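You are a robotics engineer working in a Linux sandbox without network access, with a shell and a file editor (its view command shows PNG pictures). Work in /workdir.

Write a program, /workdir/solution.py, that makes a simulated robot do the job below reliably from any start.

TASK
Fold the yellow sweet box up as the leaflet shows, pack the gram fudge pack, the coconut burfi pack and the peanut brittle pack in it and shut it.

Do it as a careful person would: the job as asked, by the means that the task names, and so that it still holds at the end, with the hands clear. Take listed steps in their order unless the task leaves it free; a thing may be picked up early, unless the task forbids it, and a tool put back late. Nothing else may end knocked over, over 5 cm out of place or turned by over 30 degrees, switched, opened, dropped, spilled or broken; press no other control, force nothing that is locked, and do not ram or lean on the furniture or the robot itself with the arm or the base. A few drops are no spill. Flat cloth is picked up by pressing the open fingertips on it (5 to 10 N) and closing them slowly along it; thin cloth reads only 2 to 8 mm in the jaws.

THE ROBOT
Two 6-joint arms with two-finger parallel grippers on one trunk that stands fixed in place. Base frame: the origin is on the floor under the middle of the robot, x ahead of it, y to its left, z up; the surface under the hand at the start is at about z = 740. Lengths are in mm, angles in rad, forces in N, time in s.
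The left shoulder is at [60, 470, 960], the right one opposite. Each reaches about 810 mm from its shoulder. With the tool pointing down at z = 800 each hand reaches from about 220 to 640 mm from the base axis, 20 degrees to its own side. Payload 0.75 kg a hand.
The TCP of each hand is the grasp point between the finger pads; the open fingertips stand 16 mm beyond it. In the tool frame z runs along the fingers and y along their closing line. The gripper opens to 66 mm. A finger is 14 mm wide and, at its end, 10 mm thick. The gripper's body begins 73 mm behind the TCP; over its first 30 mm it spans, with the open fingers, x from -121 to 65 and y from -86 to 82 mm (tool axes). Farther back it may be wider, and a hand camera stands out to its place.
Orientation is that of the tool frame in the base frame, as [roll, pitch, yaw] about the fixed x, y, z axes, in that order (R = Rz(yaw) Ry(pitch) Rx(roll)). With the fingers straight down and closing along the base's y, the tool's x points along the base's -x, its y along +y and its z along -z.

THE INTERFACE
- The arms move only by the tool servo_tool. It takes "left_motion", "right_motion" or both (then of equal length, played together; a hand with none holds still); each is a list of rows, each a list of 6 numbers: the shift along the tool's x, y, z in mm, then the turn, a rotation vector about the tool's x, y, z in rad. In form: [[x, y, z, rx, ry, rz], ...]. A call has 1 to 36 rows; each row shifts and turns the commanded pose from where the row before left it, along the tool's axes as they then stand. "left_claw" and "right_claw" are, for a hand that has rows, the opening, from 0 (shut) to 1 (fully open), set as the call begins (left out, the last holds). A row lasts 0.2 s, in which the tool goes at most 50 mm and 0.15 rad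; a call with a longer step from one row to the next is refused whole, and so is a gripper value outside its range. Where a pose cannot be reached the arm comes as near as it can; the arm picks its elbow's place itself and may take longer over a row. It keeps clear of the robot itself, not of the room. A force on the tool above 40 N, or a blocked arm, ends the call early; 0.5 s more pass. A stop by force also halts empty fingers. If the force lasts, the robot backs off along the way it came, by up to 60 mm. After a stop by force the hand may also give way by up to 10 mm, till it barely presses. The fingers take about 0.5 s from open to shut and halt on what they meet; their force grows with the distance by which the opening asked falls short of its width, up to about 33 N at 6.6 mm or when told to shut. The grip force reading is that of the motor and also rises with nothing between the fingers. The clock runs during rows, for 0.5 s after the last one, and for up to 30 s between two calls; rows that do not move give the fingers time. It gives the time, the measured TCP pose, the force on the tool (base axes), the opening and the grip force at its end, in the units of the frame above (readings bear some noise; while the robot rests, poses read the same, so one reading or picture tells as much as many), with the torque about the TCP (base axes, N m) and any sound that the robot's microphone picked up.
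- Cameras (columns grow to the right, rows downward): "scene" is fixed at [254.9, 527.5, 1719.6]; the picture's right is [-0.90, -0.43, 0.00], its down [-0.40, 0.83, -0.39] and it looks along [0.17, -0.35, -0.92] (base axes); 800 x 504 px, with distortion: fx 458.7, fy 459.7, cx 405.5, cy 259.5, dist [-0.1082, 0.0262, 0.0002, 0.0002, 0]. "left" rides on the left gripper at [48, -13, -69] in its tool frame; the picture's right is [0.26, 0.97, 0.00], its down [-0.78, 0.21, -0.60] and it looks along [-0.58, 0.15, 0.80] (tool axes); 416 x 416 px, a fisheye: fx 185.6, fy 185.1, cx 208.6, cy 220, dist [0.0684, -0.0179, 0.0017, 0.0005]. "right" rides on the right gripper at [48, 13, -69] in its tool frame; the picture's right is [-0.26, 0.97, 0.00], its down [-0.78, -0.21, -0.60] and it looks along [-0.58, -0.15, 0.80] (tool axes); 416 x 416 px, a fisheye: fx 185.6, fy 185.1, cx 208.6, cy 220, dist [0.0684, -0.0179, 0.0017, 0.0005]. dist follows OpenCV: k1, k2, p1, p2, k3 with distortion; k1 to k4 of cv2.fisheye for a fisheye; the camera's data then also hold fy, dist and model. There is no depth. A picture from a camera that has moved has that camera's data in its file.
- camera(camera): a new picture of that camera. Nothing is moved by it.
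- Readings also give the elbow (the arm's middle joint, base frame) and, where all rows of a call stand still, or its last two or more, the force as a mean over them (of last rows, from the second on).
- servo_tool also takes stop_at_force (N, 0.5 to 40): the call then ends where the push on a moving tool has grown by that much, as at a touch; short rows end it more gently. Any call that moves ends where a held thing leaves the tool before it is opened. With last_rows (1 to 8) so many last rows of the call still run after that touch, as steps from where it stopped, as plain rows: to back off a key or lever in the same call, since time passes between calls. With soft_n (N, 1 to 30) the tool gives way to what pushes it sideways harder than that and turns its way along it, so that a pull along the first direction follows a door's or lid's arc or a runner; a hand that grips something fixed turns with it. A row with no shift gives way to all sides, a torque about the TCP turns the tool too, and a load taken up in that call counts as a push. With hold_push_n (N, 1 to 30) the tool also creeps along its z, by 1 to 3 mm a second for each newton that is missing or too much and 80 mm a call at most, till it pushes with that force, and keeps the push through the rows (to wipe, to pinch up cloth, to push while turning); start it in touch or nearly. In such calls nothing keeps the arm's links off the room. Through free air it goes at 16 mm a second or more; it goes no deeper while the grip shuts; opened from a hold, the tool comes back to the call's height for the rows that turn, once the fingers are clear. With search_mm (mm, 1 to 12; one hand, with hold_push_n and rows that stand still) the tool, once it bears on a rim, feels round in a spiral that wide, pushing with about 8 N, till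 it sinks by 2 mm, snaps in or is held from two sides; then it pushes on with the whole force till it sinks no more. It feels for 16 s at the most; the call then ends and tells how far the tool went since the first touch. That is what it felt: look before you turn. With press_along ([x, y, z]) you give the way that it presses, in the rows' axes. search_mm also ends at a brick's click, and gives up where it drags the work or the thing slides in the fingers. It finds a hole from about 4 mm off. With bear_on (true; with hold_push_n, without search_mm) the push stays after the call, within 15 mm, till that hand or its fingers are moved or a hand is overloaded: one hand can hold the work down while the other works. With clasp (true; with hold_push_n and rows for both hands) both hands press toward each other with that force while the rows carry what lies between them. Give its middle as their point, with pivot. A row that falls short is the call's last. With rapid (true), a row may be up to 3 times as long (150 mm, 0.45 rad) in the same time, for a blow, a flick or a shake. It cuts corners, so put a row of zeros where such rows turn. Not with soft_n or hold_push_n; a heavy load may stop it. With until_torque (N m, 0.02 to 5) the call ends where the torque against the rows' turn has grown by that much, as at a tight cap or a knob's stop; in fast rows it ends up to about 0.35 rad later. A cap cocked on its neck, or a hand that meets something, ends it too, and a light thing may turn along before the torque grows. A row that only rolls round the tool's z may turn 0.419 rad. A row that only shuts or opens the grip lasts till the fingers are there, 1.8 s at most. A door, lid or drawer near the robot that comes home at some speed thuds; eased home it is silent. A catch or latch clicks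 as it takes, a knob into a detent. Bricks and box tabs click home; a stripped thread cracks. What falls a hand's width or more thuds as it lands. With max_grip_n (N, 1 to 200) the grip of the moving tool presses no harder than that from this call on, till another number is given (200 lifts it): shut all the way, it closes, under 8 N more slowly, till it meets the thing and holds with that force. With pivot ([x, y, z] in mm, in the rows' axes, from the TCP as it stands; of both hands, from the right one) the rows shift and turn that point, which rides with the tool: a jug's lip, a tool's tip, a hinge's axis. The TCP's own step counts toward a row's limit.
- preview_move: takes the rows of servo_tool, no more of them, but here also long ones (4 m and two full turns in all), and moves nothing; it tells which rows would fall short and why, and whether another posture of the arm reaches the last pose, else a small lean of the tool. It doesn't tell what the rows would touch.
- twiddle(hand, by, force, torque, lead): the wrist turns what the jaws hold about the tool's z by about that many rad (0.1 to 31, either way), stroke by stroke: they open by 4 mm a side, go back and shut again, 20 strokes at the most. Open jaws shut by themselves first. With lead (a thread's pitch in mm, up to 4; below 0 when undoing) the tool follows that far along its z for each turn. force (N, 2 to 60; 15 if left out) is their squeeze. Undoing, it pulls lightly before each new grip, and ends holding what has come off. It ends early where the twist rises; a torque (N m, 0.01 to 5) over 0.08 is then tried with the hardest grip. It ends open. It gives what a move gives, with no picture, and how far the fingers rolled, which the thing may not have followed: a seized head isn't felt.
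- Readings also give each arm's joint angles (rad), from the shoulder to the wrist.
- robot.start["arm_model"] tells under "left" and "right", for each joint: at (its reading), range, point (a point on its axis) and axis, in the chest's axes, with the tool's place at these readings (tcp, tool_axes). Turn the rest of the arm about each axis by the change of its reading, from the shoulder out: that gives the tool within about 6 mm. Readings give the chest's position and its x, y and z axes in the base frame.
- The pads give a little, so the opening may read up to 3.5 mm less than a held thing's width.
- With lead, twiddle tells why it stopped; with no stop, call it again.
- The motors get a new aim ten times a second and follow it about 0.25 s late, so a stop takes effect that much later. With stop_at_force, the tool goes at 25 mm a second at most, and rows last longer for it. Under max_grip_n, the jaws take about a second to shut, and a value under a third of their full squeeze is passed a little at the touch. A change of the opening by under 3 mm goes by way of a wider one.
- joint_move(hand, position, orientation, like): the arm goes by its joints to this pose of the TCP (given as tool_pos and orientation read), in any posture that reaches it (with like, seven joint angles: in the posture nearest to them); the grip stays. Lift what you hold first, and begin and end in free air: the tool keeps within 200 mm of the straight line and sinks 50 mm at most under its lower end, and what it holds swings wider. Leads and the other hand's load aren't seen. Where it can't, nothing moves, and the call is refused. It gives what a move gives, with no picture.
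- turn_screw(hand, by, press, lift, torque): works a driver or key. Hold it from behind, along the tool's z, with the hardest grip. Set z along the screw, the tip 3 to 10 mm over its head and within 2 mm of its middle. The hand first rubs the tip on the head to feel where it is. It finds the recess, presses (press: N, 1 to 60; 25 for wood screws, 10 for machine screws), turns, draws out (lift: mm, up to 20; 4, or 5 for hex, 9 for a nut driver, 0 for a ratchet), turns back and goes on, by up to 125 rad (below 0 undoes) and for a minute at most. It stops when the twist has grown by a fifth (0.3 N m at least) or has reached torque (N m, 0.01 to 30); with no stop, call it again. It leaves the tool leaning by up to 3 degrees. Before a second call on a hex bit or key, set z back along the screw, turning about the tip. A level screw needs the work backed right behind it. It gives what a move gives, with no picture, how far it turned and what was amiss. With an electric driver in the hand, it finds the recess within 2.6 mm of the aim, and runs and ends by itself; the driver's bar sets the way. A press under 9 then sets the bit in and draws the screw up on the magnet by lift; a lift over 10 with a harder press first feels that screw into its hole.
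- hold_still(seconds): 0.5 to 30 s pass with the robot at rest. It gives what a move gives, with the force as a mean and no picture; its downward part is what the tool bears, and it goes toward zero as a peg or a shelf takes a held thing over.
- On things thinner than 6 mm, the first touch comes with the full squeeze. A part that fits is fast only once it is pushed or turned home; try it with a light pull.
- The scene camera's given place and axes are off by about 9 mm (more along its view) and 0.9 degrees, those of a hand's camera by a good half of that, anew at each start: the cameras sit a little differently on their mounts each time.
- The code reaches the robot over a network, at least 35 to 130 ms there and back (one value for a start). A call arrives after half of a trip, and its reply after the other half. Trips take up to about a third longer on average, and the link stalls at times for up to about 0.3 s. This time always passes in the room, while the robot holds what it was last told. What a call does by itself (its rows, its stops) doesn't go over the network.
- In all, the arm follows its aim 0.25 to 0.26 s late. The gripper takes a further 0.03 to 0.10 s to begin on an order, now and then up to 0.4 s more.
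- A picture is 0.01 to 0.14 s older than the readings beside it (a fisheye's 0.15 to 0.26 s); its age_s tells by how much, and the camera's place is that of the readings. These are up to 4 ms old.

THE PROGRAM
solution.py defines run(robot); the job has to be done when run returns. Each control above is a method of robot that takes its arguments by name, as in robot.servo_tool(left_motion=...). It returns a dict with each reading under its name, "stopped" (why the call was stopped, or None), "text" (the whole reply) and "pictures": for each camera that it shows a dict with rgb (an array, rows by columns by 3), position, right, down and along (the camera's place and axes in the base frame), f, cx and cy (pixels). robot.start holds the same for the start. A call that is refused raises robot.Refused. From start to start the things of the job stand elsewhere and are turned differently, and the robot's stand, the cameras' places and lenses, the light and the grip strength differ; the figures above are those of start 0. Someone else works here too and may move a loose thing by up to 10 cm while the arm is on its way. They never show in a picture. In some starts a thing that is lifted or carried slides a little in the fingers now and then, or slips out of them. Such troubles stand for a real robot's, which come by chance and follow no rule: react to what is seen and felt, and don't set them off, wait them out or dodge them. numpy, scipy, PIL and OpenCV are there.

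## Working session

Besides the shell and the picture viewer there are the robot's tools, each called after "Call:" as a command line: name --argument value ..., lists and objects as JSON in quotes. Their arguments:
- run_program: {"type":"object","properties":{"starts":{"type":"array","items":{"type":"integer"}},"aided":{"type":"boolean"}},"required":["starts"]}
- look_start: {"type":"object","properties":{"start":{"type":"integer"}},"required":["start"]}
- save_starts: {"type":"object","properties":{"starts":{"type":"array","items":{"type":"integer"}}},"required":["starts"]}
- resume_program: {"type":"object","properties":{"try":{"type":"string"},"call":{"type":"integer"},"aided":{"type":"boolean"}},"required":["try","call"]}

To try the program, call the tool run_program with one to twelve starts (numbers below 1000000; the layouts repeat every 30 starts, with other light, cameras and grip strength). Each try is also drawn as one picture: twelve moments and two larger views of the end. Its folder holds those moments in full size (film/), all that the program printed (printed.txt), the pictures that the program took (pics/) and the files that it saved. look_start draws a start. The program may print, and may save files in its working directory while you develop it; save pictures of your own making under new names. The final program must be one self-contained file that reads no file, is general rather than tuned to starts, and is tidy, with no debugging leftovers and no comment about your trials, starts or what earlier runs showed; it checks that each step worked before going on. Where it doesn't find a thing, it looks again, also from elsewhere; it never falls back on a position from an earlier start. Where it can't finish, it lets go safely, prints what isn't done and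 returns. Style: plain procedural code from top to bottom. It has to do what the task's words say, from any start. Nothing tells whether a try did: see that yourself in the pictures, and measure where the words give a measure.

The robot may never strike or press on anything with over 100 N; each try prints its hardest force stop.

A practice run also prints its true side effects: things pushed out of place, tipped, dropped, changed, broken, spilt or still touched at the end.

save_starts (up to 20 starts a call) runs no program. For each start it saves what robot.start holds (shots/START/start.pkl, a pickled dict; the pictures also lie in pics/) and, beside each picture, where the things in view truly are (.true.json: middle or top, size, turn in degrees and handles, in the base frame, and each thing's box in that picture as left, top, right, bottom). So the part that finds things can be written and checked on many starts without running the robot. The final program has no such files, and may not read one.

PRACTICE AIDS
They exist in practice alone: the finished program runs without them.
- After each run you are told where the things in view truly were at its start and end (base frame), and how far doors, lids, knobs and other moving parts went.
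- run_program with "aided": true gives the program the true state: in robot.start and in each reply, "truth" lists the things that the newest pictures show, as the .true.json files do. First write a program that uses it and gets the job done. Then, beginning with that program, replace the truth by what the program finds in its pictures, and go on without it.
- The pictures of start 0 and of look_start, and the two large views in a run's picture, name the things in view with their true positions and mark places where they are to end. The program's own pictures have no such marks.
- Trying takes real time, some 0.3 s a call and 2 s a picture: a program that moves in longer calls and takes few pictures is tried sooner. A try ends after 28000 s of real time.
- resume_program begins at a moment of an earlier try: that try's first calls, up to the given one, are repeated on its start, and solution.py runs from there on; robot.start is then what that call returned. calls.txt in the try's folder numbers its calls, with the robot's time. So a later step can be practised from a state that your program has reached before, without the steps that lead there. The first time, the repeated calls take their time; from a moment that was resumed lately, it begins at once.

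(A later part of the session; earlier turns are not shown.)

```bash
cd /workdir; cat src/e_track.py src/g_pack.py
```

```text
# ---------------------------------------------------------------- following the box in pictures

def describe_panels():
    """A map of the flat blank's panels, each panel's outline, and points along all cut edges and creases."""
    chart, outlines, edges = np.full((700, 700), -1, np.int16), [], []
    for i, name in enumerate(NAMES):
        corners = PANELS[name][3]
        cv2.fillPoly(chart, [np.round(corners[:, ::-1] + 350).astype(np.int32)], i)
        outlines.append(np.vstack([np.linspace(a, b, int(np.linalg.norm(b - a) / 20) + 1, endpoint=False)
                                   for a, b in zip(corners, np.roll(corners, -1, 0))]))
    for i, name in enumerate(NAMES):
        corners = PANELS[name][3]
        for point, tangent, out in zip(*edge_samples(np.vstack([corners, corners[:1]]), 5.0)):
            beyond = chart[tuple(np.round(point + 2 * out + 350).astype(int)[:2])]
            if beyond < 0 or PANELS[NAMES[beyond]][0] != name:
                edges.append([*point[:2], CARD / 2, 1, *tangent, 0, i, beyond >= 0 and NAMES[beyond] == PANELS[name][0]])
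    slots = [[x, s * y, CARD / 2, 1, 0, 1, 0, 0, 0, 0] for x in (-90.5, 90.5) for s in (-1, 1) for y in range(21, 43, 4)]
    edges = np.array(edges + slots)
    owners = np.concatenate([[i] * len(outline) for i, outline in enumerate(outlines)])
    rim = np.column_stack([np.vstack(outlines), np.tile([CARD / 2, 1], (len(owners), 1))])
    return chart, (rim, owners), edges[:, :4], edges[:, 4:8], edges[:, 8].astype(int), edges[:, 9] > 0


CHART, RIM, EDGE_POINT, EDGE_TANGENT, EDGE_PANEL, EDGE_IS_CREASE = describe_panels()


def state_poses(state):
    """The panels' poses for a state: the box's x, y and yaw, then the angle of each crease."""
    return panel_poses(flat_pose(*state[:3]), state[3:])


def placed(poses, points, owners):
    return np.einsum("nij,nj->ni", poses[owners, :3], points)


def in_sight(eye, poses, points):
    """Which points no panel hides from the eye."""
    axes, origins = poses[1:, :3, :3], poses[1:, None, :3, 3]
    ends, start = (points - origins) @ axes, (eye - origins) @ axes
    share = (CARD / 2 - start[..., 2]) / (ends[..., 2] - start[..., 2] + 1e-9)
    hit = np.clip(start[..., :2] + share[..., None] * (ends - start)[..., :2] + 350.5, 0, 699).astype(int)
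    on_panel = CHART[hit[..., 0], hit[..., 1]] == np.arange(1, len(poses))[:, None]
    return ~np.any(on_panel & (share > 0) & (share < 0.992), axis=0)


def edge_strength(yellow, shade):
    """How much seven samples, a pixel apart across a line, look like the card's border, cut edge or crease."""
    border = np.abs(yellow[2] - yellow[4]) / 0.45 * (np.abs(yellow[0] - yellow[6]) > 0.4)
    line = np.maximum((np.minimum(shade[1], shade[5]) - shade[3]) / 0.1, (np.minimum(yellow[1], yellow[5]) - yellow[3]) / 0.25)
    step = np.abs(shade[2] - shade[4]) / 0.20
    return np.maximum(border, np.maximum(line, step) * (np.minimum(yellow[0], yellow[6]) > 0.45))


def add_evidence(picture):
    """Adds to a picture where there is card, and how well each pixel fits an edge in each of eight directions."""
    votes = card_votes(picture["smooth"])
    hidden = cv2.dilate(cv2.erode((votes == 0).astype(np.uint8), np.ones((4, 4))), np.ones((10, 10))) > 0
    picture.update(camera=camera_of(picture), votes=votes * ~hidden, hidden=hidden,
                   shade=np.log(picture["smooth"][..., 1] + 15), edges=[])
    grid = np.moveaxis(np.indices(votes.shape, np.float32)[::-1], 0, -1)
    for a in np.arange(8) * 22.5:
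        normal = np.float32([cosd(a), sind(a)])
        kernel = cv2.warpAffine(np.outer([0, 1, 1, 1, 1, 1, 0], np.eye(7)[3]), cv2.getRotationMatrix2D((3, 3), -a, 1), (7, 7))
        scans = [[cv2.remap(smooth, grid + k * normal, None, cv2.INTER_LINEAR) for k in range(-3, 4)]
                 for smooth in (cv2.filter2D(picture[key], -1, kernel / kernel.sum()) for key in ("yellow", "shade"))]
        strength = cv2.GaussianBlur(cv2.dilate(np.minimum(edge_strength(*scans), 1), np.ones((2, 2))), (0, 0), 0.8)
        picture["edges"].append((strength - 0.35) * ~hidden)
    picture["edges"] = np.array(picture["edges"])
    return picture


def edges_in(picture, state, poses):
    """The edge points that the picture should show: their numbers, pixels and normals."""
    points, camera = placed(poses, EDGE_POINT, EDGE_PANEL), picture["camera"]
    pixels = project(picture, camera, points)
    inside = np.all((pixels > 4) & (pixels < np.array(picture["votes"].shape[::-1]) - 5), axis=1)
    sharp = ~EDGE_IS_CREASE | (np.abs(state[EDGE_PANEL + 2]) > 15)
    chosen = np.flatnonzero(inside & sharp)
    chosen = chosen[in_sight(camera[:3, 3], poses, points[chosen])]
    along = project(picture, camera, points[chosen] + placed(poses, EDGE_TANGENT[chosen], EDGE_PANEL[chosen])) - pixels[chosen]
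    return chosen, pixels[chosen], along[:, ::-1] * (1, -1) / (np.linalg.norm(along, axis=1, keepdims=True) + 1e-9)


def silhouette(picture, poses):
    mask = np.zeros(picture["votes"].shape, np.uint8)
    corners = np.round(16 * project(picture, picture["camera"], placed(poses, *RIM))).astype(np.int32)
    for i in range(len(NAMES)):
        cv2.fillPoly(mask, [corners[RIM[1] == i]], 1, shift=4)
    return mask


def likeness(pictures, state, with_edges=True):
    """How well a state explains the pictures."""
    poses, score = state_poses(state), 0.0
    for picture in pictures:
        mask = silhouette(picture, poses)
        score += cv2.mean(picture["votes"], mask)[0] * cv2.countNonZero(mask) / 15
        if with_edges:
            _, pixels, normals = edges_in(picture, state, poses)
            way = np.round(np.arctan2(normals[:, 1], normals[:, 0]) * 8 / np.pi).astype(int) % 8
            x, y = np.round(pixels).astype(int).T
            once = np.unique((x // 3 * 1000 + y // 3) * 4 + way // 2, return_index=True)[1]
            score += picture["edges"][way[once], y[once], x[once]].sum()
    return score


def sharpen(pictures, state, expected, spread, reach):
    """Fits the state to the edges that lie within reach (pixels) of where it puts them."""
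    poses, places, views = state_poses(state), np.arange(-reach, reach + 0.01, 0.5), []
    for picture in pictures:
        chosen, pixels, normals = edges_in(picture, state, poses)
        across = (np.arange(-3, 4)[:, None, None] + places)[..., None] * normals[:, None]
        scans = [np.mean([sample(picture[key], pixels[:, None] + across + k * normals[:, None, ::-1] * (1, -1))
                          for k in (-1.5, 0, 1.5)], 0) for key in ("yellow", "shade")]
        shift, height, good = peaks(edge_strength(*scans) * (1 - 0.3 * (places / reach) ** 2), places)
        pixels = pixels + normals * shift[:, None]
        good &= (height > 0.5) & (sample(picture["hidden"].astype(np.float32), pixels) == 0)
        views.append((picture, chosen[good], pixels[good], normals[good]))

    def misses(x):
        poses = state_poses(x)
        return np.concatenate([edge_misses(p, p["camera"], placed(poses, EDGE_POINT[c], EDGE_PANEL[c]), *found)
                               for p, c, *found in views] + [(x - state) / 20, 2 * (x - expected) / spread])

    return least_squares(misses, state, loss="cauchy", f_scale=0.4 * reach, max_nfev=6).x


def track(pictures, box, folds, worked):
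    """Finds the box's place and the angles of its creases, starting from what is expected.

    Worked holds the angles expected of the creases that have just been worked on."""
    before = np.r_[box[:2, 3], yaw_of(box), [folds[name] for name in CREASES]]
    expected = np.r_[before[:3], [worked.get(name, folds[name]) for name in CREASES]]
    spread = np.r_[[300, 300, 100], [0.5 if name in world["locked"] else 3 if "top" in name else 40 if name in worked else 8
                                     for name in CREASES]]
    units = dict(zip(CREASES, np.eye(len(before))[3:]))
    ways = [(units[name], name in worked) for name in CREASES if name not in world["locked"] and "top" not in name]
    ways += [(units[a] - units[b], True) for a, b in (("back", "lid"), ("left outer", "left inner"), ("right outer", "right inner"))
             if a in worked]

    def score(state):
        sunk = max(0, TABLE - 3 - placed(state_poses(state), *RIM)[:, 2].min())
        return likeness(pictures, state) - 4 * np.log1p(((state - expected) / spread) ** 2).sum() - 5 * sunk

    def scan(state, way, span, step):
        return max((state + way * d for d in sorted(np.arange(-span, span + 0.1, step), key=abs)), key=score)

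    starts = [climb(lambda s: likeness(pictures, s, False), s, (16, 5)) for s in (expected, before)[:1 + bool(worked)]]
    results = []
    for state in [expected] + [climb(score, s, (3, 1)) for s in starts]:
        for way, wide in sorted(ways, key=lambda w: not w[1]):
            state = scan(state, way, 60 if wide else 24, 3)
        results.append(sharpen(pictures, state, expected, spread, 3))
    state = max(results, key=score)
    for way, _ in ways:
        state = scan(state, way, 12, 2)
    for reach in (3, 2):
        state = sharpen(pictures, state, expected, spread, reach)
    return state


def agreement(pictures, state):
    """The share of the box, as modelled and as seen, on which model and pictures agree."""
    both = either = 1
    for picture in pictures:
        mask = silhouette(picture, state_poses(state)) > 0
        near = cv2.dilate(np.uint8(mask), np.ones((41, 41))) > 0
        both += np.sum(mask & (picture["votes"] > 0))
        either += np.sum(mask & (picture["votes"] != 0) | near & (picture["votes"] > 0))
    return both / either if both > 3000 else 0.0


def search_box(pictures, state):
    """Looks for the box all round the place where it should have been."""
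    shifts = np.stack(np.meshgrid(*[np.arange(-120, 121, 40)] * 2, np.arange(-180, 180, 20)), -1).reshape(-1, 3)
    states = sorted((np.r_[state[:3] + shift, state[3:]] for shift in shifts), key=lambda s: -likeness(pictures, s, False))
    states = [climb(lambda s: likeness(pictures, s, False), s, (16, 5)) for s in states[:6]]
    return flat_pose(*max(states, key=lambda s: likeness(pictures, s))[:3])


def facing():
    """1 while the box's lid is away from the robot, -1 when the box is turned round."""
    return 1.0 if world["box"][0, 1] > 0 else -1.0


def named(part):
    """A panel's full name; without a side, that on the side of the left hand."""
    return part if part in PANELS else ("left " if facing() > 0 else "right ") + part


def angle(part):
    return world["fold"][named(part)]


def viewpoint(x, y, z, inward, lidward):
    """The left hand over a point of the box, given as if the box's left side faced it, and tilted by two angles."""
    yaw = np.clip(wrap(yaw_of(world["box"]) + 90 * (1 - facing())), -118, -62)
    frame = flat_pose(*np.clip(world["box"][:2, 3], (300, 150), (490, 440)), yaw)
    along = (np.tan(np.radians(inward)), facing() * np.tan(np.radians(lidward)), -1)
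    q = joints_for("left", frame @ tool_at((x, facing() * y, z), tool_axes(along, (0, -1, 0))))
    q[5] += 2 * np.pi * (q[5] < -2)
    return forward("left", np.clip(q, JOINT_LOW + 0.12, JOINT_HIGH - 0.12))


def stand_by():
    swing("left", viewpoint(-85, -75, 200, 0, 15), grip=OPENING)


def look_round(higher):
    """Pictures of the box from above and from its side."""
    flat = angle("back") < 30
    stand_by()
    pictures = []
    for p in (viewpoint(-70, 40 if flat else -75, 205 + higher, 8, 17), viewpoint(-205, 110 if flat else 20, 180 + higher, 33, 0)):
        swing("left", p, grip=OPENING)
        pictures.append(add_evidence(look("left")))
    stand_by()
    return pictures


def observe(**expected):
    """Looks at the box and notes its place and angles. Names the creases just worked on and their expected angles."""
    worked = {named(name.replace("_", " ")): a for name, a in expected.items()}
    world["locked"] -= set(worked)
    before = dict(world["fold"])
    world["fold"].update(worked)
    for higher in (0, 40, 70):
        pictures, box = look_round(higher), world["box"]
        state = track(pictures, box, before, worked)
        if agreement(pictures, state) < 0.8:
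            other = track(pictures, search_box(pictures, state), before, worked)
            state = max(state, other, key=lambda s: agreement(pictures, s))
        if agreement(pictures, state) > 0.6:
            world.update(box=flat_pose(*state[:3]), fold=dict(zip(CREASES, state[3:])))
            if agreement(pictures, state) > 0.75 and np.linalg.norm((world["box"] - box)[:2, 3]) < 60:
                return pictures
    raise Trouble("the box is no longer recognised")


# ---------------------------------------------------------------- finding the packs

PACKS = ("gram fudge", "coconut burfi", "peanut brittle")
PACK = np.array([95.0, 42.0, 18.0])
PACK_HEIGHT = TABLE + 12
CORNERS = np.array([(x, y, z) for z in (0.5, -0.5) for x, y in ((-0.5, -0.5), (0.5, -0.5), (0.5, 0.5), (-0.5, 0.5))])


def pack_colour(picture, name):
    """How much each pixel has the pack's colour (orange, pink or green), judged against the wood of the table."""
    def chroma(rgb):
        return np.log((rgb[..., ::2] + 10) / (rgb[..., 1:2] + 10))

    table = top_view(picture, picture["smooth"], np.arange(280, 620, 8.0), np.arange(-220, 560, 8.0))
    wood = table[(table[..., 0] > 80) & (yellowness(table) < 0.3) & (table[..., 0] > 1.25 * table[..., 2])]
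    if len(wood) < 50:
        return np.zeros_like(picture["bright"])
    red, blue = np.moveaxis(chroma(picture["smooth"]) - np.median(chroma(wood), 0), -1, 0)
    colour = {"gram fudge": np.minimum((red - 0.04) / 0.12, (-blue - 0.05) / 0.2) * (picture["yellow"] < 0.45),
              "coconut burfi": np.minimum((red + blue - 0.15) / 0.25, (blue - 0.1) / 0.1),
              "peanut brittle": np.minimum((-red - 0.27) / 0.15, (0.2 - blue) / 0.1)}[name]
    return cv2.morphologyEx(np.clip(colour, 0, 1) * (picture["bright"] > 45), cv2.MORPH_CLOSE, np.ones((3, 3)))


def find_pack(pictures, name, near=None):
    """Searches the table, or the part of it near a pose, for a pack. Returns its pose, or None."""
    colours = [pack_colour(picture, name) for picture in pictures]
    xs, ys = np.arange(180, 740, 3.0), np.arange(-330, 620, 3.0)
    if near is not None:
        xs, ys = near[:2, 3:] + np.arange(-150, 150, 3.0)
    view = sum(top_view(p, np.dstack([colour, np.float32((p["bright"] > 75) & (p["yellow"] < 0.45))]), xs, ys, PACK_HEIGHT + 5)
               for p, colour in zip(pictures, colours))
    *place, score = match_shape(view[..., 0] / np.maximum(view[..., 1], 1.3), xs, ys, (CORNERS * PACK)[:4, :2], range(0, 180, 10))
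    cameras = [camera_of(picture) for picture in pictures]

    def covered(state):
        total = 0.0
        for picture, camera, colour in zip(pictures, cameras, colours):
            hull = cv2.convexHull(np.float32(project(picture, camera, apply(flat_pose(*state, PACK_HEIGHT), CORNERS * PACK))))
            mask = cv2.fillConvexPoly(np.zeros(colour.shape, np.uint8), np.int32(16 * hull), 255, cv2.LINE_AA, 4)
            total += np.vdot(mask, colour)
        return total

    return flat_pose(*climb(covered, np.array(place), (4, 2, 1)), PACK_HEIGHT) if score > 0.2 else None


def find_packs(names):
    """Looks over the table, from one place after another, until these packs are found."""
    pictures = [look("scene")]
    for hand, positions in (("right", [(380, -150, 1000), (450, -260, 1000)]), ("left", [(340, 170, 1040), (330, 400, 1080)])):
        for position in positions:
            swing(hand, downward(hand, position, 18 * (hand == "right")), grip=OPENING)
            pictures.append(look(hand))
        if hand == "right":
            park(hand)
        found = {name: find_pack(pictures, name) for name in names}
        if all(pack is not None for pack in found.values()):
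            return found
    raise Trouble("a pack was not found")


# ---------------------------------------------------------------- packing

HOLD = 56.0
PLATFORM_EDGE, PLATFORM_TOP = 202.0, 845.0
HAND_BODY = np.array([(x, s * y, z) for s in (-1, 1) for x, y, z in (
    (20, 86, -73), (-20, 86, -73), (65, 30, -70), (65, 30, -105), (-121, 25, -75), (-121, 25, -130), (30, 35, -200))])


def pack_grasp(tilt=0, shift=22, skew=0, side=0):
    """The tool pose on a pack, in the pack's frame; the hand leans along the pack, and a little across it if it must."""
    axes = rotation(leaning(skew, 90) * np.radians(side)) @ tool_axes(leaning(skew, tilt), leaning(skew + 90, 90))
    return tool_at((shift, 0, -4 + HOLD / 2 * abs(sind(side))), axes, (7, 0, TIP))


def both_ways(pack):
    return pack, pack @ pose(axes=rot_z(np.pi))


def within_reach(hand, grasp, room=0.04):
    """Whether a hand can come to a grasp and leave it, with its body clear of the robot's platform and the box."""
    way = [grasp, raised(grasp, 60), *between(grasp, grasp @ pose((0, 0, -90)), 3)]
    body = np.vstack([apply(p, HAND_BODY) for p in way])
    on_platform = (body[:, 0] < PLATFORM_EDGE) & (body[:, 2] < PLATFORM_TOP)
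    in_box = np.all(np.abs(apply(inverse(world["box"]), body)) < (112, 78, 88), axis=1)
    return not np.any(on_platform | in_box) and room_in_joints(hand, way) > room


def upright_ways(pack):
    """The ways round in which the left hand can take a pack upright."""
    return [way for way in both_ways(pack) if within_reach("left", way @ pack_grasp())]


def rest_place(hand):
    """Where a hand waits on its way between the tray and the box."""
    return downward(hand, apply(world["box"], (150, -130, 220)) if hand == "left" else PARK[hand])


def holding(hand):
    return PACK[2] - 6 < gap(hand) < PACK[1] + 6


def take(hand, name, pack, grasp):
    """Goes to a pack, looks where it is by now, takes it and lifts it. Returns whether it is in the jaws."""
    swing(hand, rest_place(hand))
    swing(hand, pack @ grasp @ pose((0, 0, -90)), grip=HOLD + 4)
    world["packs"][name] = seen = find_pack([look(hand)], name, pack)
    if seen is None or np.linalg.norm((seen - pack)[:2, 3]) > 25:
        return False
    goal = max(both_ways(seen), key=lambda p: p[:, 0] @ pack[:, 0]) @ grasp
    if not within_reach(hand, goal, 0):
        return False
    move(hand, goal @ pose((0, 0, -35)))
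    settle(hand)
    if move(hand, goal, step=8):
        set_grip(hand, 0)
    move(hand, raised(goal, 60), step=15, carrying=True)
    world["packs"][name] = None
    return holding(hand)


def plan_handover(name, spots):
    """The hand and the least slanted grasp that can take a pack to a spot where the left hand can take it upright."""
    options = sorted(((tilt / 48 + abs(side) / 4 + abs(skew) / 10 - shift / 24, tilt, shift, skew, side)
                      for tilt in range(0, 49, 6) for shift in (0, -12, -24)
                      for skew in (0, -15, 15) for side in (0, -6, 6, -12, 12)))
    for (_, tilt, shift, skew, side), hand, pack in product(options, HANDS, both_ways(world["packs"][name])):
        grasp, level = pack_grasp(tilt, shift, skew, side), pack_grasp(tilt, shift)
        for spot, turn in product(spots, (0, 25, 45)) if within_reach(hand, pack @ grasp, 0.02) else ():
            there = flat_pose(*spot, heading_from(hand, spot) + turn, TABLE + PACK[2] / 2)
            if within_reach(hand, there @ level, 0.02) and upright_ways(there):
                return hand, pack, grasp, there, there @ level
    raise Trouble(f"the {name} pack lies out of reach")


def bring_nearer(name, spots):
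    hand, pack, grasp, there, release = plan_handover(name, spots)
    if take(hand, name, pack, grasp) and swing(hand, raised(release, 60), carrying=True):
        move(hand, raised(release, 15))
        settle(hand)
        move(hand, release, step=5)
        set_grip(hand, HOLD + 4)
        move(hand, release @ pose((0, 0, -90)))
        world["packs"][name] = there
    swing(hand, rest_place(hand), grip=OPENING)


def in_slot(slot, x, height):
    """The tool pose that holds a pack over the box's floor, leaning away from the side wall and the lid."""
    lean = rot_y(np.radians(-15 * slot)) @ rot_z(-np.pi / 2)
    return world["box"] @ pose((x, -3, CARD + PACK[2] / 2 + height), lean) @ pack_grasp(-4)


def put_in(name, slot):
    """Puts a pack in the box on the left (-1), on the right (1) or between the two. Returns False if it is too far."""
    above = in_slot(0, 0, 100)
    aside = pose(apply(world["box"], (40, -90, 150)), above[:3, :3])
    packs = upright_ways(world["packs"][name])
    if not packs:
        return False
    pack = min(packs, key=lambda p: np.abs(joints_for("left", p @ pack_grasp()) - joints_for("left", above)).max())
    if take("left", name, pack, pack_grasp()):
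        swing("left", aside)
        move("left", above)
        if holding("left"):
            move("left", in_slot(slot, 30 * slot, 50), in_slot(slot, 47 * slot, 28), step=12)
            settle("left")
            move("left", in_slot(slot, 51 * slot, 8 if slot else 17), step=5)
            set_grip("left", PACK[1] + 8)
            move("left", in_slot(slot, 42 * slot, 40), above, step=12)
        move("left", aside)
    else:
        swing("left", rest_place("left"), grip=OPENING)
    return True


def lies_in_box(pack):
    return pack is not None and np.all(np.abs((inverse(world["box"]) @ pack)[:2, 3]) < (88, 52))


# ---------------------------------------------------------------- shutting

def bend_tuck(peak=105):
    """Takes the tuck flap by its edge and folds it square; the spring left in it will hold the lid shut."""
    now = angle("tuck")

    def grasp(a):
        return folded(crease("tuck"), a) @ tool_at((48, 0, 0), tool_axes((-1, 0, 0), -UP), (0, 0, 7))

    move("left", raised(aimed_pose("left"), 100))
    swing("left", grasp(now) @ pose((0, 0, -55)), grip=46)
    settle("left")
    move("left", grasp(now), step=8)
    set_grip("left", 0)
    if gap("left") > 0.9:
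        move("left", *map(grasp, np.linspace(now, peak, 22)))
        pause(3)
        move("left", *map(grasp, np.linspace(peak, 58, 9)))
    set_grip("left", 46)
    move("left", aimed_pose("left") @ pose((0, 0, -90)))
    observe(tuck=46, lid=3)


def shut_lid(bent=114):
    """One finger bends the tuck flap in, the other lies on the lid, and together they lead both into the box."""
    frame = crease("lid", 0, back=90)
    frame[:3, 3] = crease("lid")[:3, 3]
    start = angle("lid") + angle("back") - 90

    def on_tuck(lid, tuck):
        return apply(folded(folded(np.eye(4), lid) @ pose((119.8, 0, 0)), tuck), (43, 0, -CARD / 2))

    def fork(point, lean, width):
        axes = rot_y(-np.radians(lean)) @ tool_axes((-1, 0, 0), (0, 0, -1))
        return frame @ tool_at(point, axes, (0, -width / 2, TIP))

    closed = fork((CARD / 2, 0, 62 + OPENING + 8), 0, OPENING)
    if start < 68:
        way = [fork(on_tuck(start, a) + (PAD * max(0, cosd(a)), 0, 0), 0, OPENING)
               for a in np.linspace(angle("tuck"), bent, 12)]
        move("left", raised(aimed_pose("left"), 80))
        swing("left", raised(way[0], 45), grip=OPENING)
        move("left", raised(way[0], 15))
        settle("left")
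        move("left", *way, step=6)
        for lid in np.linspace(start, 72, 9):
            lean = np.interp(lid, (min(start, 50), 58, 72), (0, 20, 30))
            point = on_tuck(lid, bent)
            width = (apply(inverse(folded(np.eye(4), lid)), point)[2] + CARD / 2) / cosd(lid - lean)
            move("left", fork(point, lean, width), grip=width, step=8)
    else:
        swing("left", raised(closed, 70), grip=OPENING)
    move("left", raised(closed, 12), grip=OPENING, step=6)
    move("left", raised(closed, -3), step=4)
    press("left", -4 * UP, (0, OPENING / 2, TIP))
    pause(10)
    let_up("left", 90)
    observe(lid=90, tuck=90)
```

```bash
cd /workdir; ls runs | tail; for s in 0 21; do echo == $s; grep -v "^  " runs/060_start$s/log.txt | cut -c1-190; done; cat tr
```

```text
054_start0
055_start0
056_start0
057_start0
058_start0
059_start0
060_start0
060_start10
060_start21
060_start3
== 0
cal {'left': 9, 'right': 6, 'scene': 1} cpu 5 L [-0.5 -0.2  0.3  0.6  0.   1.6] R [-0.8 -0.2  0.   2.8 -0.4 -3.9]
place [ 346.4  311.7 -106.5] true [347.0, 310.0, 741.0] -107.0
01 c66 t111  (346 312 -106)  A 0.98 ERR 0 0 0
02 c97 t154 slide_toward (340 326 -92)  A 0.98 ERR 1 -0 -0
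03 c112 t173 hold_box (338 324 -91)  A 0.98 ERR 1 0 0
04 c133 t212 lift_wing (341 321 -92) lw=30 A 0.98 ERR 0 0 0
05 c161 t276 overfold_back_wall (339 320 -92) b=95 lid=-5 lbe=-36 lw=-8 rbe=-38 A 0.98 ERR -0 -0 -1
06 c194 t323 slide_toward (423 325 -88) b=91 lid=-4 lbe=-36 lw=-8 rbe=-37 A 0.98 ERR -0 -0 -0
07 c224 t360 slide_toward (438 320 -87) b=90 lid=-3 lbe=-35 lw=-9 rbe=-37 A 0.98 ERR -1 -1 -0
08 c238 t378 hold_box (437 318 -87) b=90 lbe=-36 lw=-8 rbe=-37 A 0.98 ERR 0 -1 -0
09 c259 t414 lift_front_wall (449 317 -90) f=15 b=90 lbe=-36 lw=-8 rbe=-38 A 0.98 ERR -0 -0 -0
10 c273 t451 overfold_front_wall (452 317 -91) f=91 b=90 lfe=-20 lbe=-36 lw=-9 rfe=-21 rbe=-38 A 0.97 ERR -0 -1 -0
11 c289 t505 fold_in (451 317 -90) f=91 b=85 lfe=-20 lbe=93 lw=-8 rfe=-21 rbe=-37 A 0.97 ERR 0 -1 -1
12 c305 t558 fold_in (453 317 -91) f=76 b=85 lfe=91 lbe=93 lw=-8 rfe=-19 rbe=-37 A 0.98 ERR 0 -0 -0
13 c326 t595 lift_flap (453 316 -91) f=76 b=85 lfe=90 lbe=93 lw=-8 rfe=-19 rbe=-36 A 0.98 ERR 1 -1 -0
14 c346 t633 lift_flap (453 316 -91) f=76 b=86 lfe=91 lbe=94 lw=-9 rfe=-19 rbe=-36 A 0.98 ERR -0 -1 -0
15 c366 t671 lift_flap (454 315 -91) f=79 b=85 li=22 lfe=90 lbe=93 lw=-8 rfe=-20 rbe=-37 A 0.98 ERR 1 -2 -0
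16 c380 t710 curl_flap (454 315 -91) f=81 b=85 lo=49 li=33 lfe=90 lbe=93 lw=-9 rfe=-19 rbe=-37 A 0.97 ERR 0 -1 -0
17 c393 t732 nudge_front_wall (453 315 -91) f=92 b=85 lo=49 li=33 lfe=91 lbe=93 lw=-8 rfe=-20 rbe=-37 A 0.97 ERR 0 -2 -0
18 c414 t776 crease_wall_top (453 316 -91) f=91 b=85 lo=51 lt=36 li=38 lfe=94 lbe=92 lw=-9 rfe=-20 rbe=-36 A 0.97 ERR 1 -1 -0
19 c449 t837 roll_side (458 315 -92) f=85 b=88 lid=-3 lo=52 lt=41 li=69 lfe=96 lbe=92 lw=-8 rfe=-21 rbe=-37 A 0.98 ERR 1 -1 -0 lt=41/49 li=69/62 lfe=96/88
20 c464 t861 nudge_front_wall (458 315 -92) f=91 b=88 lid=-3 lo=52 lt=41 li=69 lfe=98 lbe=92 lw=-10 rfe=-20 rbe=-37 A 0.98 ERR -0 -1 -0 lt=41/49 li=69/61
21 c485 t903 crease_wall_top (460 315 -92) f=91 b=88 lid=-3 lo=52 lt=36 li=71 lfe=93 lbe=90 lw=-8 rfe=-20 rbe=-37 A 0.98 ERR 0 -0 -1 lt=36/47 li=71/62
22 c520 t961 roll_side (461 315 -92) f=90 b=88 lid=-3 lo=89 lt=82 li=97 lfe=91 lbe=92 lw=-9 rfe=-20 rbe=-37 A 0.98 ERR 1 -1 -1
23 c537 t990 seat_side (458 315 -92) f=90 b=88 lid=-4 lo=89 lt=90 li=89 lfe=91 lbe=92 lw=-10 rfe=-20 rbe=-37 A 0.98 ERR -0 -0 -0
24 c553 t1042 fold_in (459 316 -92) f=90 b=91 lid=-5 lw=93 rfe=-20 rbe=-37 A 0.98 ERR 0 -1 -0
25 c576 t1091 carry_box (359 209 65) f=91 b=90 lid=-4 lw=90 rfe=-19 rbe=-37 A 0.98 ERR 0 -0 -1
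26 c590 t1112 hold_box (359 207 65) f=90 b=93 lid=-10 lw=84 rfe=-19 rbe=-40 A 0.97 ERR -1 -1 -1 lw=84/92 TILT 2
27 c605 t1161 fold_in (359 206 65) f=90 b=90 lid=-5 lw=86 rfe=-15 rbe=89 A 0.98 ERR -1 -0 -0 lw=86/92
28 c620 t1210 fold_in (360 205 65) f=87 b=91 lid=-5 lw=87 rfe=100 rbe=90 A 0.98 ERR 0 1 -0
29 c641 t1246 lift_flap (360 204 65) f=87 b=90 lid=-4 lw=88 rfe=99 rbe=90 A 0.98 ERR 0 -0 -0
30 c661 t1283 lift_flap (360 201 64) f=87 b=90 lid=-3 lw=89 ri=33 rfe=99 rbe=89 A 0.98 ERR 0 0 -0
31 c674 t1320 curl_flap (360 201 64) f=87 b=90 lid=-3 lw=90 ri=36 rfe=99 rbe=89 A 0.98 ERR 0 0 -0
32 c687 t1358 curl_flap (359 200 64) f=87 b=90 lid=-4 lw=89 ri=37 rfe=99 rbe=89 A 0.98 ERR 0 -0 -0
33 c700 t1397 curl_flap (359 200 64) f=87 b=90 lid=-4 lw=89 ri=37 rfe=99 rbe=89 A 0.98 ERR 0 0 -0
END c708 t1417 f=86 b=91 lid=-5 lo=90 lt=96 li=84 lfe=90 lbe=90 lw=88 ri=42 rfe=98 rbe=89 | box [357, 198, 741] yaw 63 tilt 0
== 21
cal {'scene': 1, 'right': 6, 'left': 9} cpu 7 L [ 0.  -0.  -0.  -0.1  0.3  0. ] R [ 0.4  0.6 -0.3 -1.7  0.2 -1.8]
place [ 283.5  322.3 -106.3] true [284.0, 322.0, 741.0] -106.0
01 c66 t118  (284 322 -106)  A 0.98 ERR 0 -1 0
02 c93 t157 slide_toward (294 326 -102)  A 0.98 ERR 1 -0 0
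03 c114 t189 slide_toward (329 315 -100)  A 0.98 ERR 0 -0 -0
04 c142 t229 slide_toward (321 330 -89)  A 0.98 ERR 1 0 0
05 c155 t246 hold_box (320 327 -89)  A 0.98 ERR 0 0 0
06 c176 t285 lift_wing (323 323 -90) lw=28 A 0.98 ERR 0 0 0
07 c204 t353 overfold_back_wall (324 323 -91) b=92 lbe=-43 lw=-7 rbe=-42 A 0.98 ERR 0 1 1
08 c234 t397 slide_toward (425 321 -88) b=90 lbe=-43 lw=-6 rbe=-42 A 0.98 ERR -0 0 0
09 c263 t434 slide_toward (438 315 -87) b=90 lbe=-43 lw=-6 rbe=-42 A 0.97 ERR 0 1 0
10 c276 t452 hold_box (436 312 -87) b=90 lbe=-42 lw=-6 rbe=-42 A 0.98 ERR 0 0 0
11 c297 t487 lift_front_wall (453 311 -91) f=20 b=89 lbe=-41 lw=-6 rbe=-41 A 0.97 ERR 1 1 1
12 c311 t524 overfold_front_wall (455 311 -92) f=92 b=89 lfe=-21 lbe=-42 lw=-6 rfe=-21 rbe=-42 A 0.96 ERR 0 0 1
13 c327 t579 fold_in (454 311 -91) f=92 b=85 lfe=-22 lbe=93 lw=-6 rfe=-22 rbe=-41 A 0.96 ERR 0 0 0
14 c343 t631 fold_in (462 311 -93) f=76 b=86 lfe=94 lbe=92 lw=-7 rfe=-22 rbe=-40 A 0.97 ERR 2 1 1
15 c364 t669 lift_flap (462 310 -93) f=77 b=86 li=7 lfe=94 lbe=92 lw=-7 rfe=-22 rbe=-41 A 0.97 ERR 1 1 0 li=7/1
16 c385 t708 lift_flap (463 309 -93) f=80 b=86 li=26 lfe=94 lbe=92 lw=-6 rfe=-22 rbe=-41 A 0.97 ERR 1 0 0
17 c399 t747 curl_flap (463 309 -93) f=82 b=87 lo=46 li=38 lfe=95 lbe=91 lw=-6 rfe=-22 rbe=-41 A 0.95 ERR 2 0 0
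18 c412 t770 nudge_front_wall (462 310 -93) f=92 b=86 lo=46 li=38 lfe=95 lbe=93 lw=-6 rfe=-21 rbe=-42 A 0.95 ERR 1 0 0
19 c433 t814 crease_wall_top (462 310 -93) f=92 b=86 lo=52 lt=8 li=62 lfe=95 lbe=93 lw=-6 rfe=-20 rbe=-42 A 0.96 ERR 0 1 0 lt=8/36 li=62/34
20 c469 t879 roll_side (466 311 -94) f=89 b=88 lo=51 lt=67 li=41 lfe=98 lbe=93 lw=-7 rfe=-21 rbe=-42 A 0.96 ERR 0 0 1 lt=67/54 li=41/56 lfe=98/89
21 c491 t922 crease_wall_top (466 310 -94) f=88 b=88 lo=50 lt=34 li=76 lfe=96 lbe=93 lw=-7 rfe=-21 rbe=-42 A 0.96 ERR 1 1 0 lt=34/51 li=76/56
22 c527 t986 roll_side (468 310 -94) f=88 b=87 lo=51 lt=30 li=82 lfe=102 lbe=100 lw=-7 rfe=-21 rbe=-43 A 0.96 ERR 1 1 0 lt=30/53 li=82/59
23 c550 t1029 crease_wall_top (468 311 -94) f=88 b=87 lo=50 lt=32 li=80 lfe=97 lbe=95 lw=-7 rfe=-20 rbe=-42 A 0.96 ERR 1 1 0 lt=32/49 li=80/59
24 c588 t1092 roll_side (468 309 -94) f=88 b=88 lid=-3 lo=89 lt=81 li=107 lfe=95 lbe=91 lw=-7 rfe=-21 rbe=-42 A 0.96 ERR 1 0 0 lfe=95/90
25 c604 t1120 seat_side (467 310 -94) f=89 b=88 lid=-4 lo=89 lt=90 li=92 lfe=94 lbe=91 lw=-7 rfe=-21 rbe=-42 A 0.96 ERR 1 1 1
26 c619 t1172 fold_in (467 310 -94) f=89 b=90 lid=-4 lw=95 rfe=-21 rbe=-42 A 0.96 ERR 1 0 0
27 c642 t1222 carry_box (359 210 65) f=90 b=91 lid=-4 lw=81 rfe=-19 rbe=-45 A 0.97 ERR 1 1 0 lt=86/93 lw=81/94
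28 c657 t1243 hold_box (357 209 65) f=89 b=93 lid=-7 lw=78 rfe=-18 rbe=-46 A 0.97 ERR 0 0 0 lt=86/96 li=92/85 lw=78/94
29 c672 t1294 fold_in (359 207 65) f=89 b=91 lid=-3 lw=77 rfe=-20 rbe=91 A 0.97 ERR 0 1 -0 lt=86/96 li=92/84 lw=77/94
30 c686 t1343 fold_in (360 206 64) f=86 b=91 lw=78 rfe=98 rbe=91 A 0.96 ERR 0 1 0 lt=86/96 li=92/84 lw=78/94
31 c705 t1378 lift_flap (360 206 64) f=86 b=91 lw=79 rfe=99 rbe=92 A 0.97 ERR 0 0 0 lt=86/96 li=92/84 lw=79/94
32 c726 t1419 lift_flap (360 206 64) f=86 b=91 lw=79 rfe=98 rbe=92 A 0.96 ERR 2 1 0 lt=86/96 li=92/84 lw=79/94
33 c747 t1458 lift_flap (360 205 64) f=86 b=91 lid=-3 lw=79 ro=3 rfe=100 rbe=92 A 0.97 ERR 1 0 0 lt=86/96 li=92/84 lw=79/94
34 c766 t1497 lift_flap (360 204 64) f=86 b=91 lid=-3 lw=79 ro=4 rfe=97 rbe=92 A 0.97 ERR 1 -0 0 lt=85/96 li=92/84 lw=79/94
END c774 t1516 f=85 b=91 lid=-4 lo=90 lt=96 li=84 lfe=90 lbe=90 lw=88 rfe=98 rbe=91 | box [355, 203, 741] yaw 62 tilt 0
#!/bin/bash
# tr RUNDIR FROM TO [WIDTH]
awk -v a=$2 -v b=$3 '$1>=a && $1<=b' /workdir/runs/$1/trace.txt | grep -v 'observe' | sed -E 's/  */ /g; s/\[ /[/g; s/ \]/]/g; s/ [a-z_>]*>([a-z_]*) / \1 /; s/\.0,/,/g; s/\.0\]/]/g' | cut -c1-${4:-170}
```

```bash
cd /workdir; ./tr 060_start0 415 520 200 | grep -v crease_wall | grep -v nudge | sed -E 's/f=[0-9]+ b=[0-9]+ //; s/lfe=.*//' 
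```

```text
415 l swing 28 tip [-185.4 -56.2 133.3] miss [4.5 -1.3 -1.8] F [3.6 -3.9 3.] g 66.1 lo=51 lt=38 li=35 
416 l roll_side 2 tip [-173.9 -52.3 92.] miss [7.1 -0.7 0.1] F [-0.1 -1.9 4.3] g 66.1 lo=51 lt=38 li=35 
417 l settle 1 tip [-179.9 -50. 89.8] miss [1.1 1.6 -2.] F [5.2 -4.8 5.2] g 66.1 lo=51 lt=38 li=35 
418 l settle 1 tip [-182.8 -50.9 92.6] miss [-1.8 0.6 0.8] F [-3.3 6.1 -8.1] g 66.1 lo=51 lt=38 li=35 
419 l settle 1 tip [-181.3 -50.9 93.3] miss [-0.2 0.7 1.5] F [-4.8 4.4 -7.1] g 66.1 lo=51 lt=38 li=35 
420 l roll_side 18 tip [-76.4 -28.5 86.3] miss [-2.4 3.3 3.7] F [-3.5 5.8 -5.7] g 66.1 f=91 lo=90 lt=38 li=35 
421 l press 2 tip [-74.8 -29.4 86.9] miss [-0.8 2.5 4.2] F [-3.4 5.9 -5.5] g 66.1 f=91 lo=90 lt=38 li=35 
422 l roll_side 4 tip [-84.4 -29.1 64.4] miss [-1.3 2.8 2.7] F [-5.4 2. 5.] g 37.4 f=91 lo=91 lt=54 li=45 
423 l roll_side 2 tip [-83.1 -29.5 62.2] miss [-0.8 2.3 4.8] F [-4.9 6.8 -4.] g 35.6 f=91 lo=90 lt=60 li=51 
424 l roll_side 2 tip [-85.4 -28.5 63.5] miss [-4.4 3.3 10.3] F [-0.3 -1.5 3.3] g 32.3 f=91 lo=89 lt=64 li=54 
425 l recover 6 tip [-83.3 -28.9 53.7] miss [-1.2 3.1 1.] F [-2.1 5.1 -0.5] g 34.8 f=91 lo=90 lt=68 li=58 
425 r recover 6 tip [221.3 4. 5.9] miss [5.1 1.3 0.2] F [-6.9 5.1 21.2] g 66.1 f=91 lo=90 lt=68 li=58 
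426 l roll_side 2 tip [-84.3 -27.7 50.6] miss [-1.3 4.2 3.] F [-0.8 -2.8 -4.5] g 30.3 f=91 lo=90 lt=75 li=63 
427 l roll_side 2 tip [-85.3 -26.4 45.7] miss [-0.6 5.5 3.2] F [-3.1 -5. 4.4] g 25.3 lo=90 lt=84 li=65 
428 l roll_side 2 tip [-87.9 -28.4 36.6] miss [-0.5 3.7 -0.9] F [-2.4 -6.9 4.4] g 20.5 lo=90 lt=96 li=66 
429 l roll_side 1 tip [-88.9 -27.5 37.9] miss [1.7 4.4 -0.7] F [1.1 -10.4 4.7] g 18.7 lo=90 lt=92 li=73 
430 l roll_side 13 tip [-91.3 -27.4 37.8] miss [2.8 4.5 -0.9] F [7.5 6.9 -1.7] g 16.8 lo=89 lt=86 li=83 
431 l press 4 tip [-92. -29.1 37.5] miss [2.1 2.9 -1.2] F [8.8 7.2 6.9] g 16.5 lo=89 lt=84 li=85 
432 l roll_side 1 tip [-92. -29.1 37.3] miss [2.1 2.8 -0.4] F [9. 6.9 14.6] g 16.6 lo=89 lt=84 li=85 
433 l press 3 tip [-92. -30.3 36.8] miss [2.1 1.7 -0.8] F [9.1 10.6 13.] g 16.6 lo=89 lt=84 li=86 
434 l roll_side 1 tip [-92. -30.6 36.4] miss [2.1 1.4 1.8] F [7.2 1.7 21.1] g 16.5 lo=89 lt=84 li=86 
435 l press 3 tip [-92. -31.7 34.4] miss [2.2 0.4 -0.2] F [8.5 3.6 16.4] g 16.9 lo=89 lt=83 li=86 
436 l roll_side 3 tip [-92.8 -34.3 25.2] miss [1.4 -2. -2.3] F [10.1 3.4 16.4] g 16.0 lo=89 lt=76 li=97 
437 l press 2 tip [-95.8 -37.7 20.1] miss [-1.5 -5.1 -7.4] F [8.9 6.9 11.6] g 9.5 f=83 lo=90 lt=71 li=109 
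438 l roll_side 3 tip [-95.9 -36.4 18.4] miss [-1.6 -4. -0.1] F [7.6 -3.7 27.5] g 9.7 f=83 lo=90 lt=73 li=107 
439 l press 7 tip [-95.5 -28.7 21.2] miss [-1.3 3.2 2.5] F [1.1 -2.7 -3.5] g 9.1 lo=90 lt=72 li=107 
440 l set_grip 3 tip [-96.3 -24.8 24.1] miss [-2.1 7. 5.4] F [1.2 1.5 -2.6] g 36.2 lo=89 lt=71 li=95 
441 l roll_side 4 tip [-94.8 -58.6 112.4] miss [-3.8 5.8 -0.8] F [2.2 7.4 -4.6] g 36.1 f=84 lo=52 lt=49 li=62 
450 l swing 6 tip [55.1 -91.2 123.3] miss [-5. 1.3 -2.4] F [-4.8 -7. -0.8] g 0.2 
452 l settle 1 tip [60.8 -93.5 55.5] miss [0.7 -1.1 -0.2] F [4. 6.3 -4.9] g 0.2 
453 l settle 1 tip [60.5 -91.5 56.3] miss [0.4 0.8 0.6] F [-0.1 -0.1 -4.9] g 0.2 
454 l settle 1 tip [59.8 -91.8 54.7] miss [-0.2 0.5 -1.] F [-1.8 -2.1 2.8] g 0.2 
465 l swing 26 tip [-199.4 -27.2 128.9] miss [1.8 -1.7 -4.3] F [4. -5.2 2.] g 0.0 lo=51 lt=49 li=61 
467 l settle 1 tip [-150.5 -25.2 62.8] miss [0.9 0.2 -0.4] F [-3.1 7.5 -5.1] g 0.0 lo=51 lt=50 li=61 
469 l press 3 tip [-86.8 -32.6 80.3] miss [10.2 -6.9 -5.2] F [-0.4 1.5 3.1] g 0.0 f=92 lo=52 lt=52 li=63 
471 l press 3 tip [-84.3 -30.4 78.2] miss [9.1 -4.8 -4.] F [-2.4 0.6 11.] g 0.0 f=92 lo=53 lt=46 li=70 
473 l press 2 tip [-83.4 -30.5 77.9] miss [7.8 -4.9 -2.4] F [-2.5 5. 17.3] g 0.0 f=91 lo=54 lt=45 li=72 
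476 l press 4 tip [-91.4 -25.2 79.5] miss [-1.4 0.1 1.2] F [-1. -1.1 -3.8] g 0.0 f=91 lo=50 lt=47 li=70 
486 l swing 26 tip [-161.5 -54.3 147.4] miss [1.3 0.6 -4.5] F [2. -1.9 3.5] g 66.2 lo=50 lt=47 li=62 
487 l roll_side 2 tip [-153.8 -52.2 101.6] miss [2.2 -0.5 -3.7] F [-2. 0.3 4.] g 66.2 lo=50 lt=47 li=62 
488 l settle 1 tip [-154.8 -51.8 102.3] miss [1.4 -0.3 -3.] F [-4. 7.6 -5.6] g 66.2 lo=50 lt=47 li=62 
489 l settle 1 tip [-157.4 -53. 105.5] miss [-1.2 -1.5 0.3] F [1.3 0.9 -7.] g 66.2 lo=50 lt=47 li=62 
490 l settle 1 tip [-157.2 -51.4 103.5] miss [-1. 0.2 -1.8] F [2.9 -6. 2.2] g 66.2 lo=50 lt=47 li=62 
491 l roll_side 18 tip [-76.4 -29.4 85.8] miss [-2.3 2.6 3.3] F [-2.7 7.3 -5.] g 66.2 f=91 lo=90 lt=47 li=62 
492 l press 2 tip [-74.7 -28.7 86.4] miss [-0.6 3.2 3.9] F [-5.8 7.5 -4.7] g 66.2 f=91 lo=90 lt=47 li=62 
493 l roll_side 4 tip [-83. -28.2 64.1] miss [-0. 3.8 2.3] F [-4.4 2. 3.7] g 37.4 f=91 lo=90 lt=50 li=62 
494 l roll_side 2 tip [-82.1 -28.7 61.1] miss [0. 3.2 3.7] F [-4.5 5.4 -0.5] g 36.7 f=91 lo=90 lt=54 li=63 
495 l roll_side 2 tip [-82.5 -28.1 56.9] miss [-0.4 3.7 4.3] F [-4.7 6.8 -3.8] g 33.0 f=91 lo=90 lt=58 li=70 
496 l roll_side 2 tip [-82.9 -27.8 53.5] miss [0. 4. 5.9] F [-4.8 6.6 -5.4] g 30.7 f=91 lo=90 lt=63 li=72 
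497 l roll_side 2 tip [-85. -26.3 49.1] miss [-0.2 5.4 6.5] F [-5.6 -3.5 -1.7] g 25.5 f=91 lo=90 lt=67 li=80 
498 l roll_side 2 tip [-86.9 -25.2 41.5] miss [0.5 6.5 3.9] F [-5.7 -5.3 5.8] g 20.6 lo=90 lt=73 li=87 
499 l roll_side 1 tip [-90.2 -25.6 41.7] miss [0.1 6.2 3.1] F [0.4 1.6 1.1] g 17.2 lo=89 lt=73 li=94 
500 l recover 3 tip [-90.8 -24.2 42.7] miss [-0. 7.4 4.] F [-1.8 2.4 0.9] g 13.6 lo=90 lt=76 li=96 
500 r recover 3 tip [222.3 4.3 6.2] miss [6.5 2.3 0.5] F [-4.5 2.4 20.5] g 66.1 lo=90 lt=76 li=96 
501 l roll_side 13 tip [-93.3 -25.6 43.1] miss [0.9 6. 4.3] F [0.1 3.3 -5.5] g 7.4 f=90 lo=90 lt=70 li=110 
502 l press 4 tip [-93.7 -27.5 42.3] miss [0.5 4.2 3.5] F [1.6 9.7 8.5] g 7.7 f=90 lo=90 lt=71 li=110 
503 l roll_side 1 tip [-93.7 -27.7 42.2] miss [0.5 4. 4.4] F [-0.5 3.8 8.4] g 7.7 f=90 lo=90 lt=71 li=109 
504 l press 3 tip [-93.7 -29.1 41.5] miss [0.5 2.7 3.8] F [2.9 9. 12.] g 7.8 f=90 lo=90 lt=75 li=105 
505 l roll_side 1 tip [-93.8 -29.8 40.9] miss [0.4 2. 6.2] F [1.8 6.4 18.] g 7.7 f=90 lo=90 lt=81 li=100 
506 l press 3 tip [-94. -30.8 39.1] miss [0.2 1. 4.4] F [4.5 6.4 17.6] g 8.1 f=90 lo=90 lt=83 li=97 
507 l roll_side 3 tip [-94. -32.6 31.1] miss [0.2 -0.7 3.4] F [2.8 4.9 20.5] g 8.2 lo=90 lt=83 li=97 
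508 l press 2 tip [-94.1 -32.9 30.6] miss [0.1 -1. 2.9] F [2.7 4.9 18.9] g 8.0 lo=90 lt=83 li=97 
509 l roll_side 3 tip [-94. -31.9 25.7] miss [0.3 -0. 7.] F [1.3 -1.5 27.9] g 8.4 lo=90 lt=83 li=97 
510 l press 7 tip [-94.1 -26.8 27.4] miss [0.1 4.8 8.6] F [-3. -4.6 0.] g 8.4 lo=90 lt=83 li=97 
511 l set_grip 3 tip [-92.8 -23.3 29.3] miss [1.3 8.2 10.5] F [-0.3 -1.1 -3.] g 36.1 lo=90 lt=82 li=97 
512 l roll_side 4 tip [-91.2 -60.6 121.9] miss [-0.3 3.4 8.6] F [1.9 8. -4.8] g 36.1 f=90 lo=90 lt=82 li=97 
```

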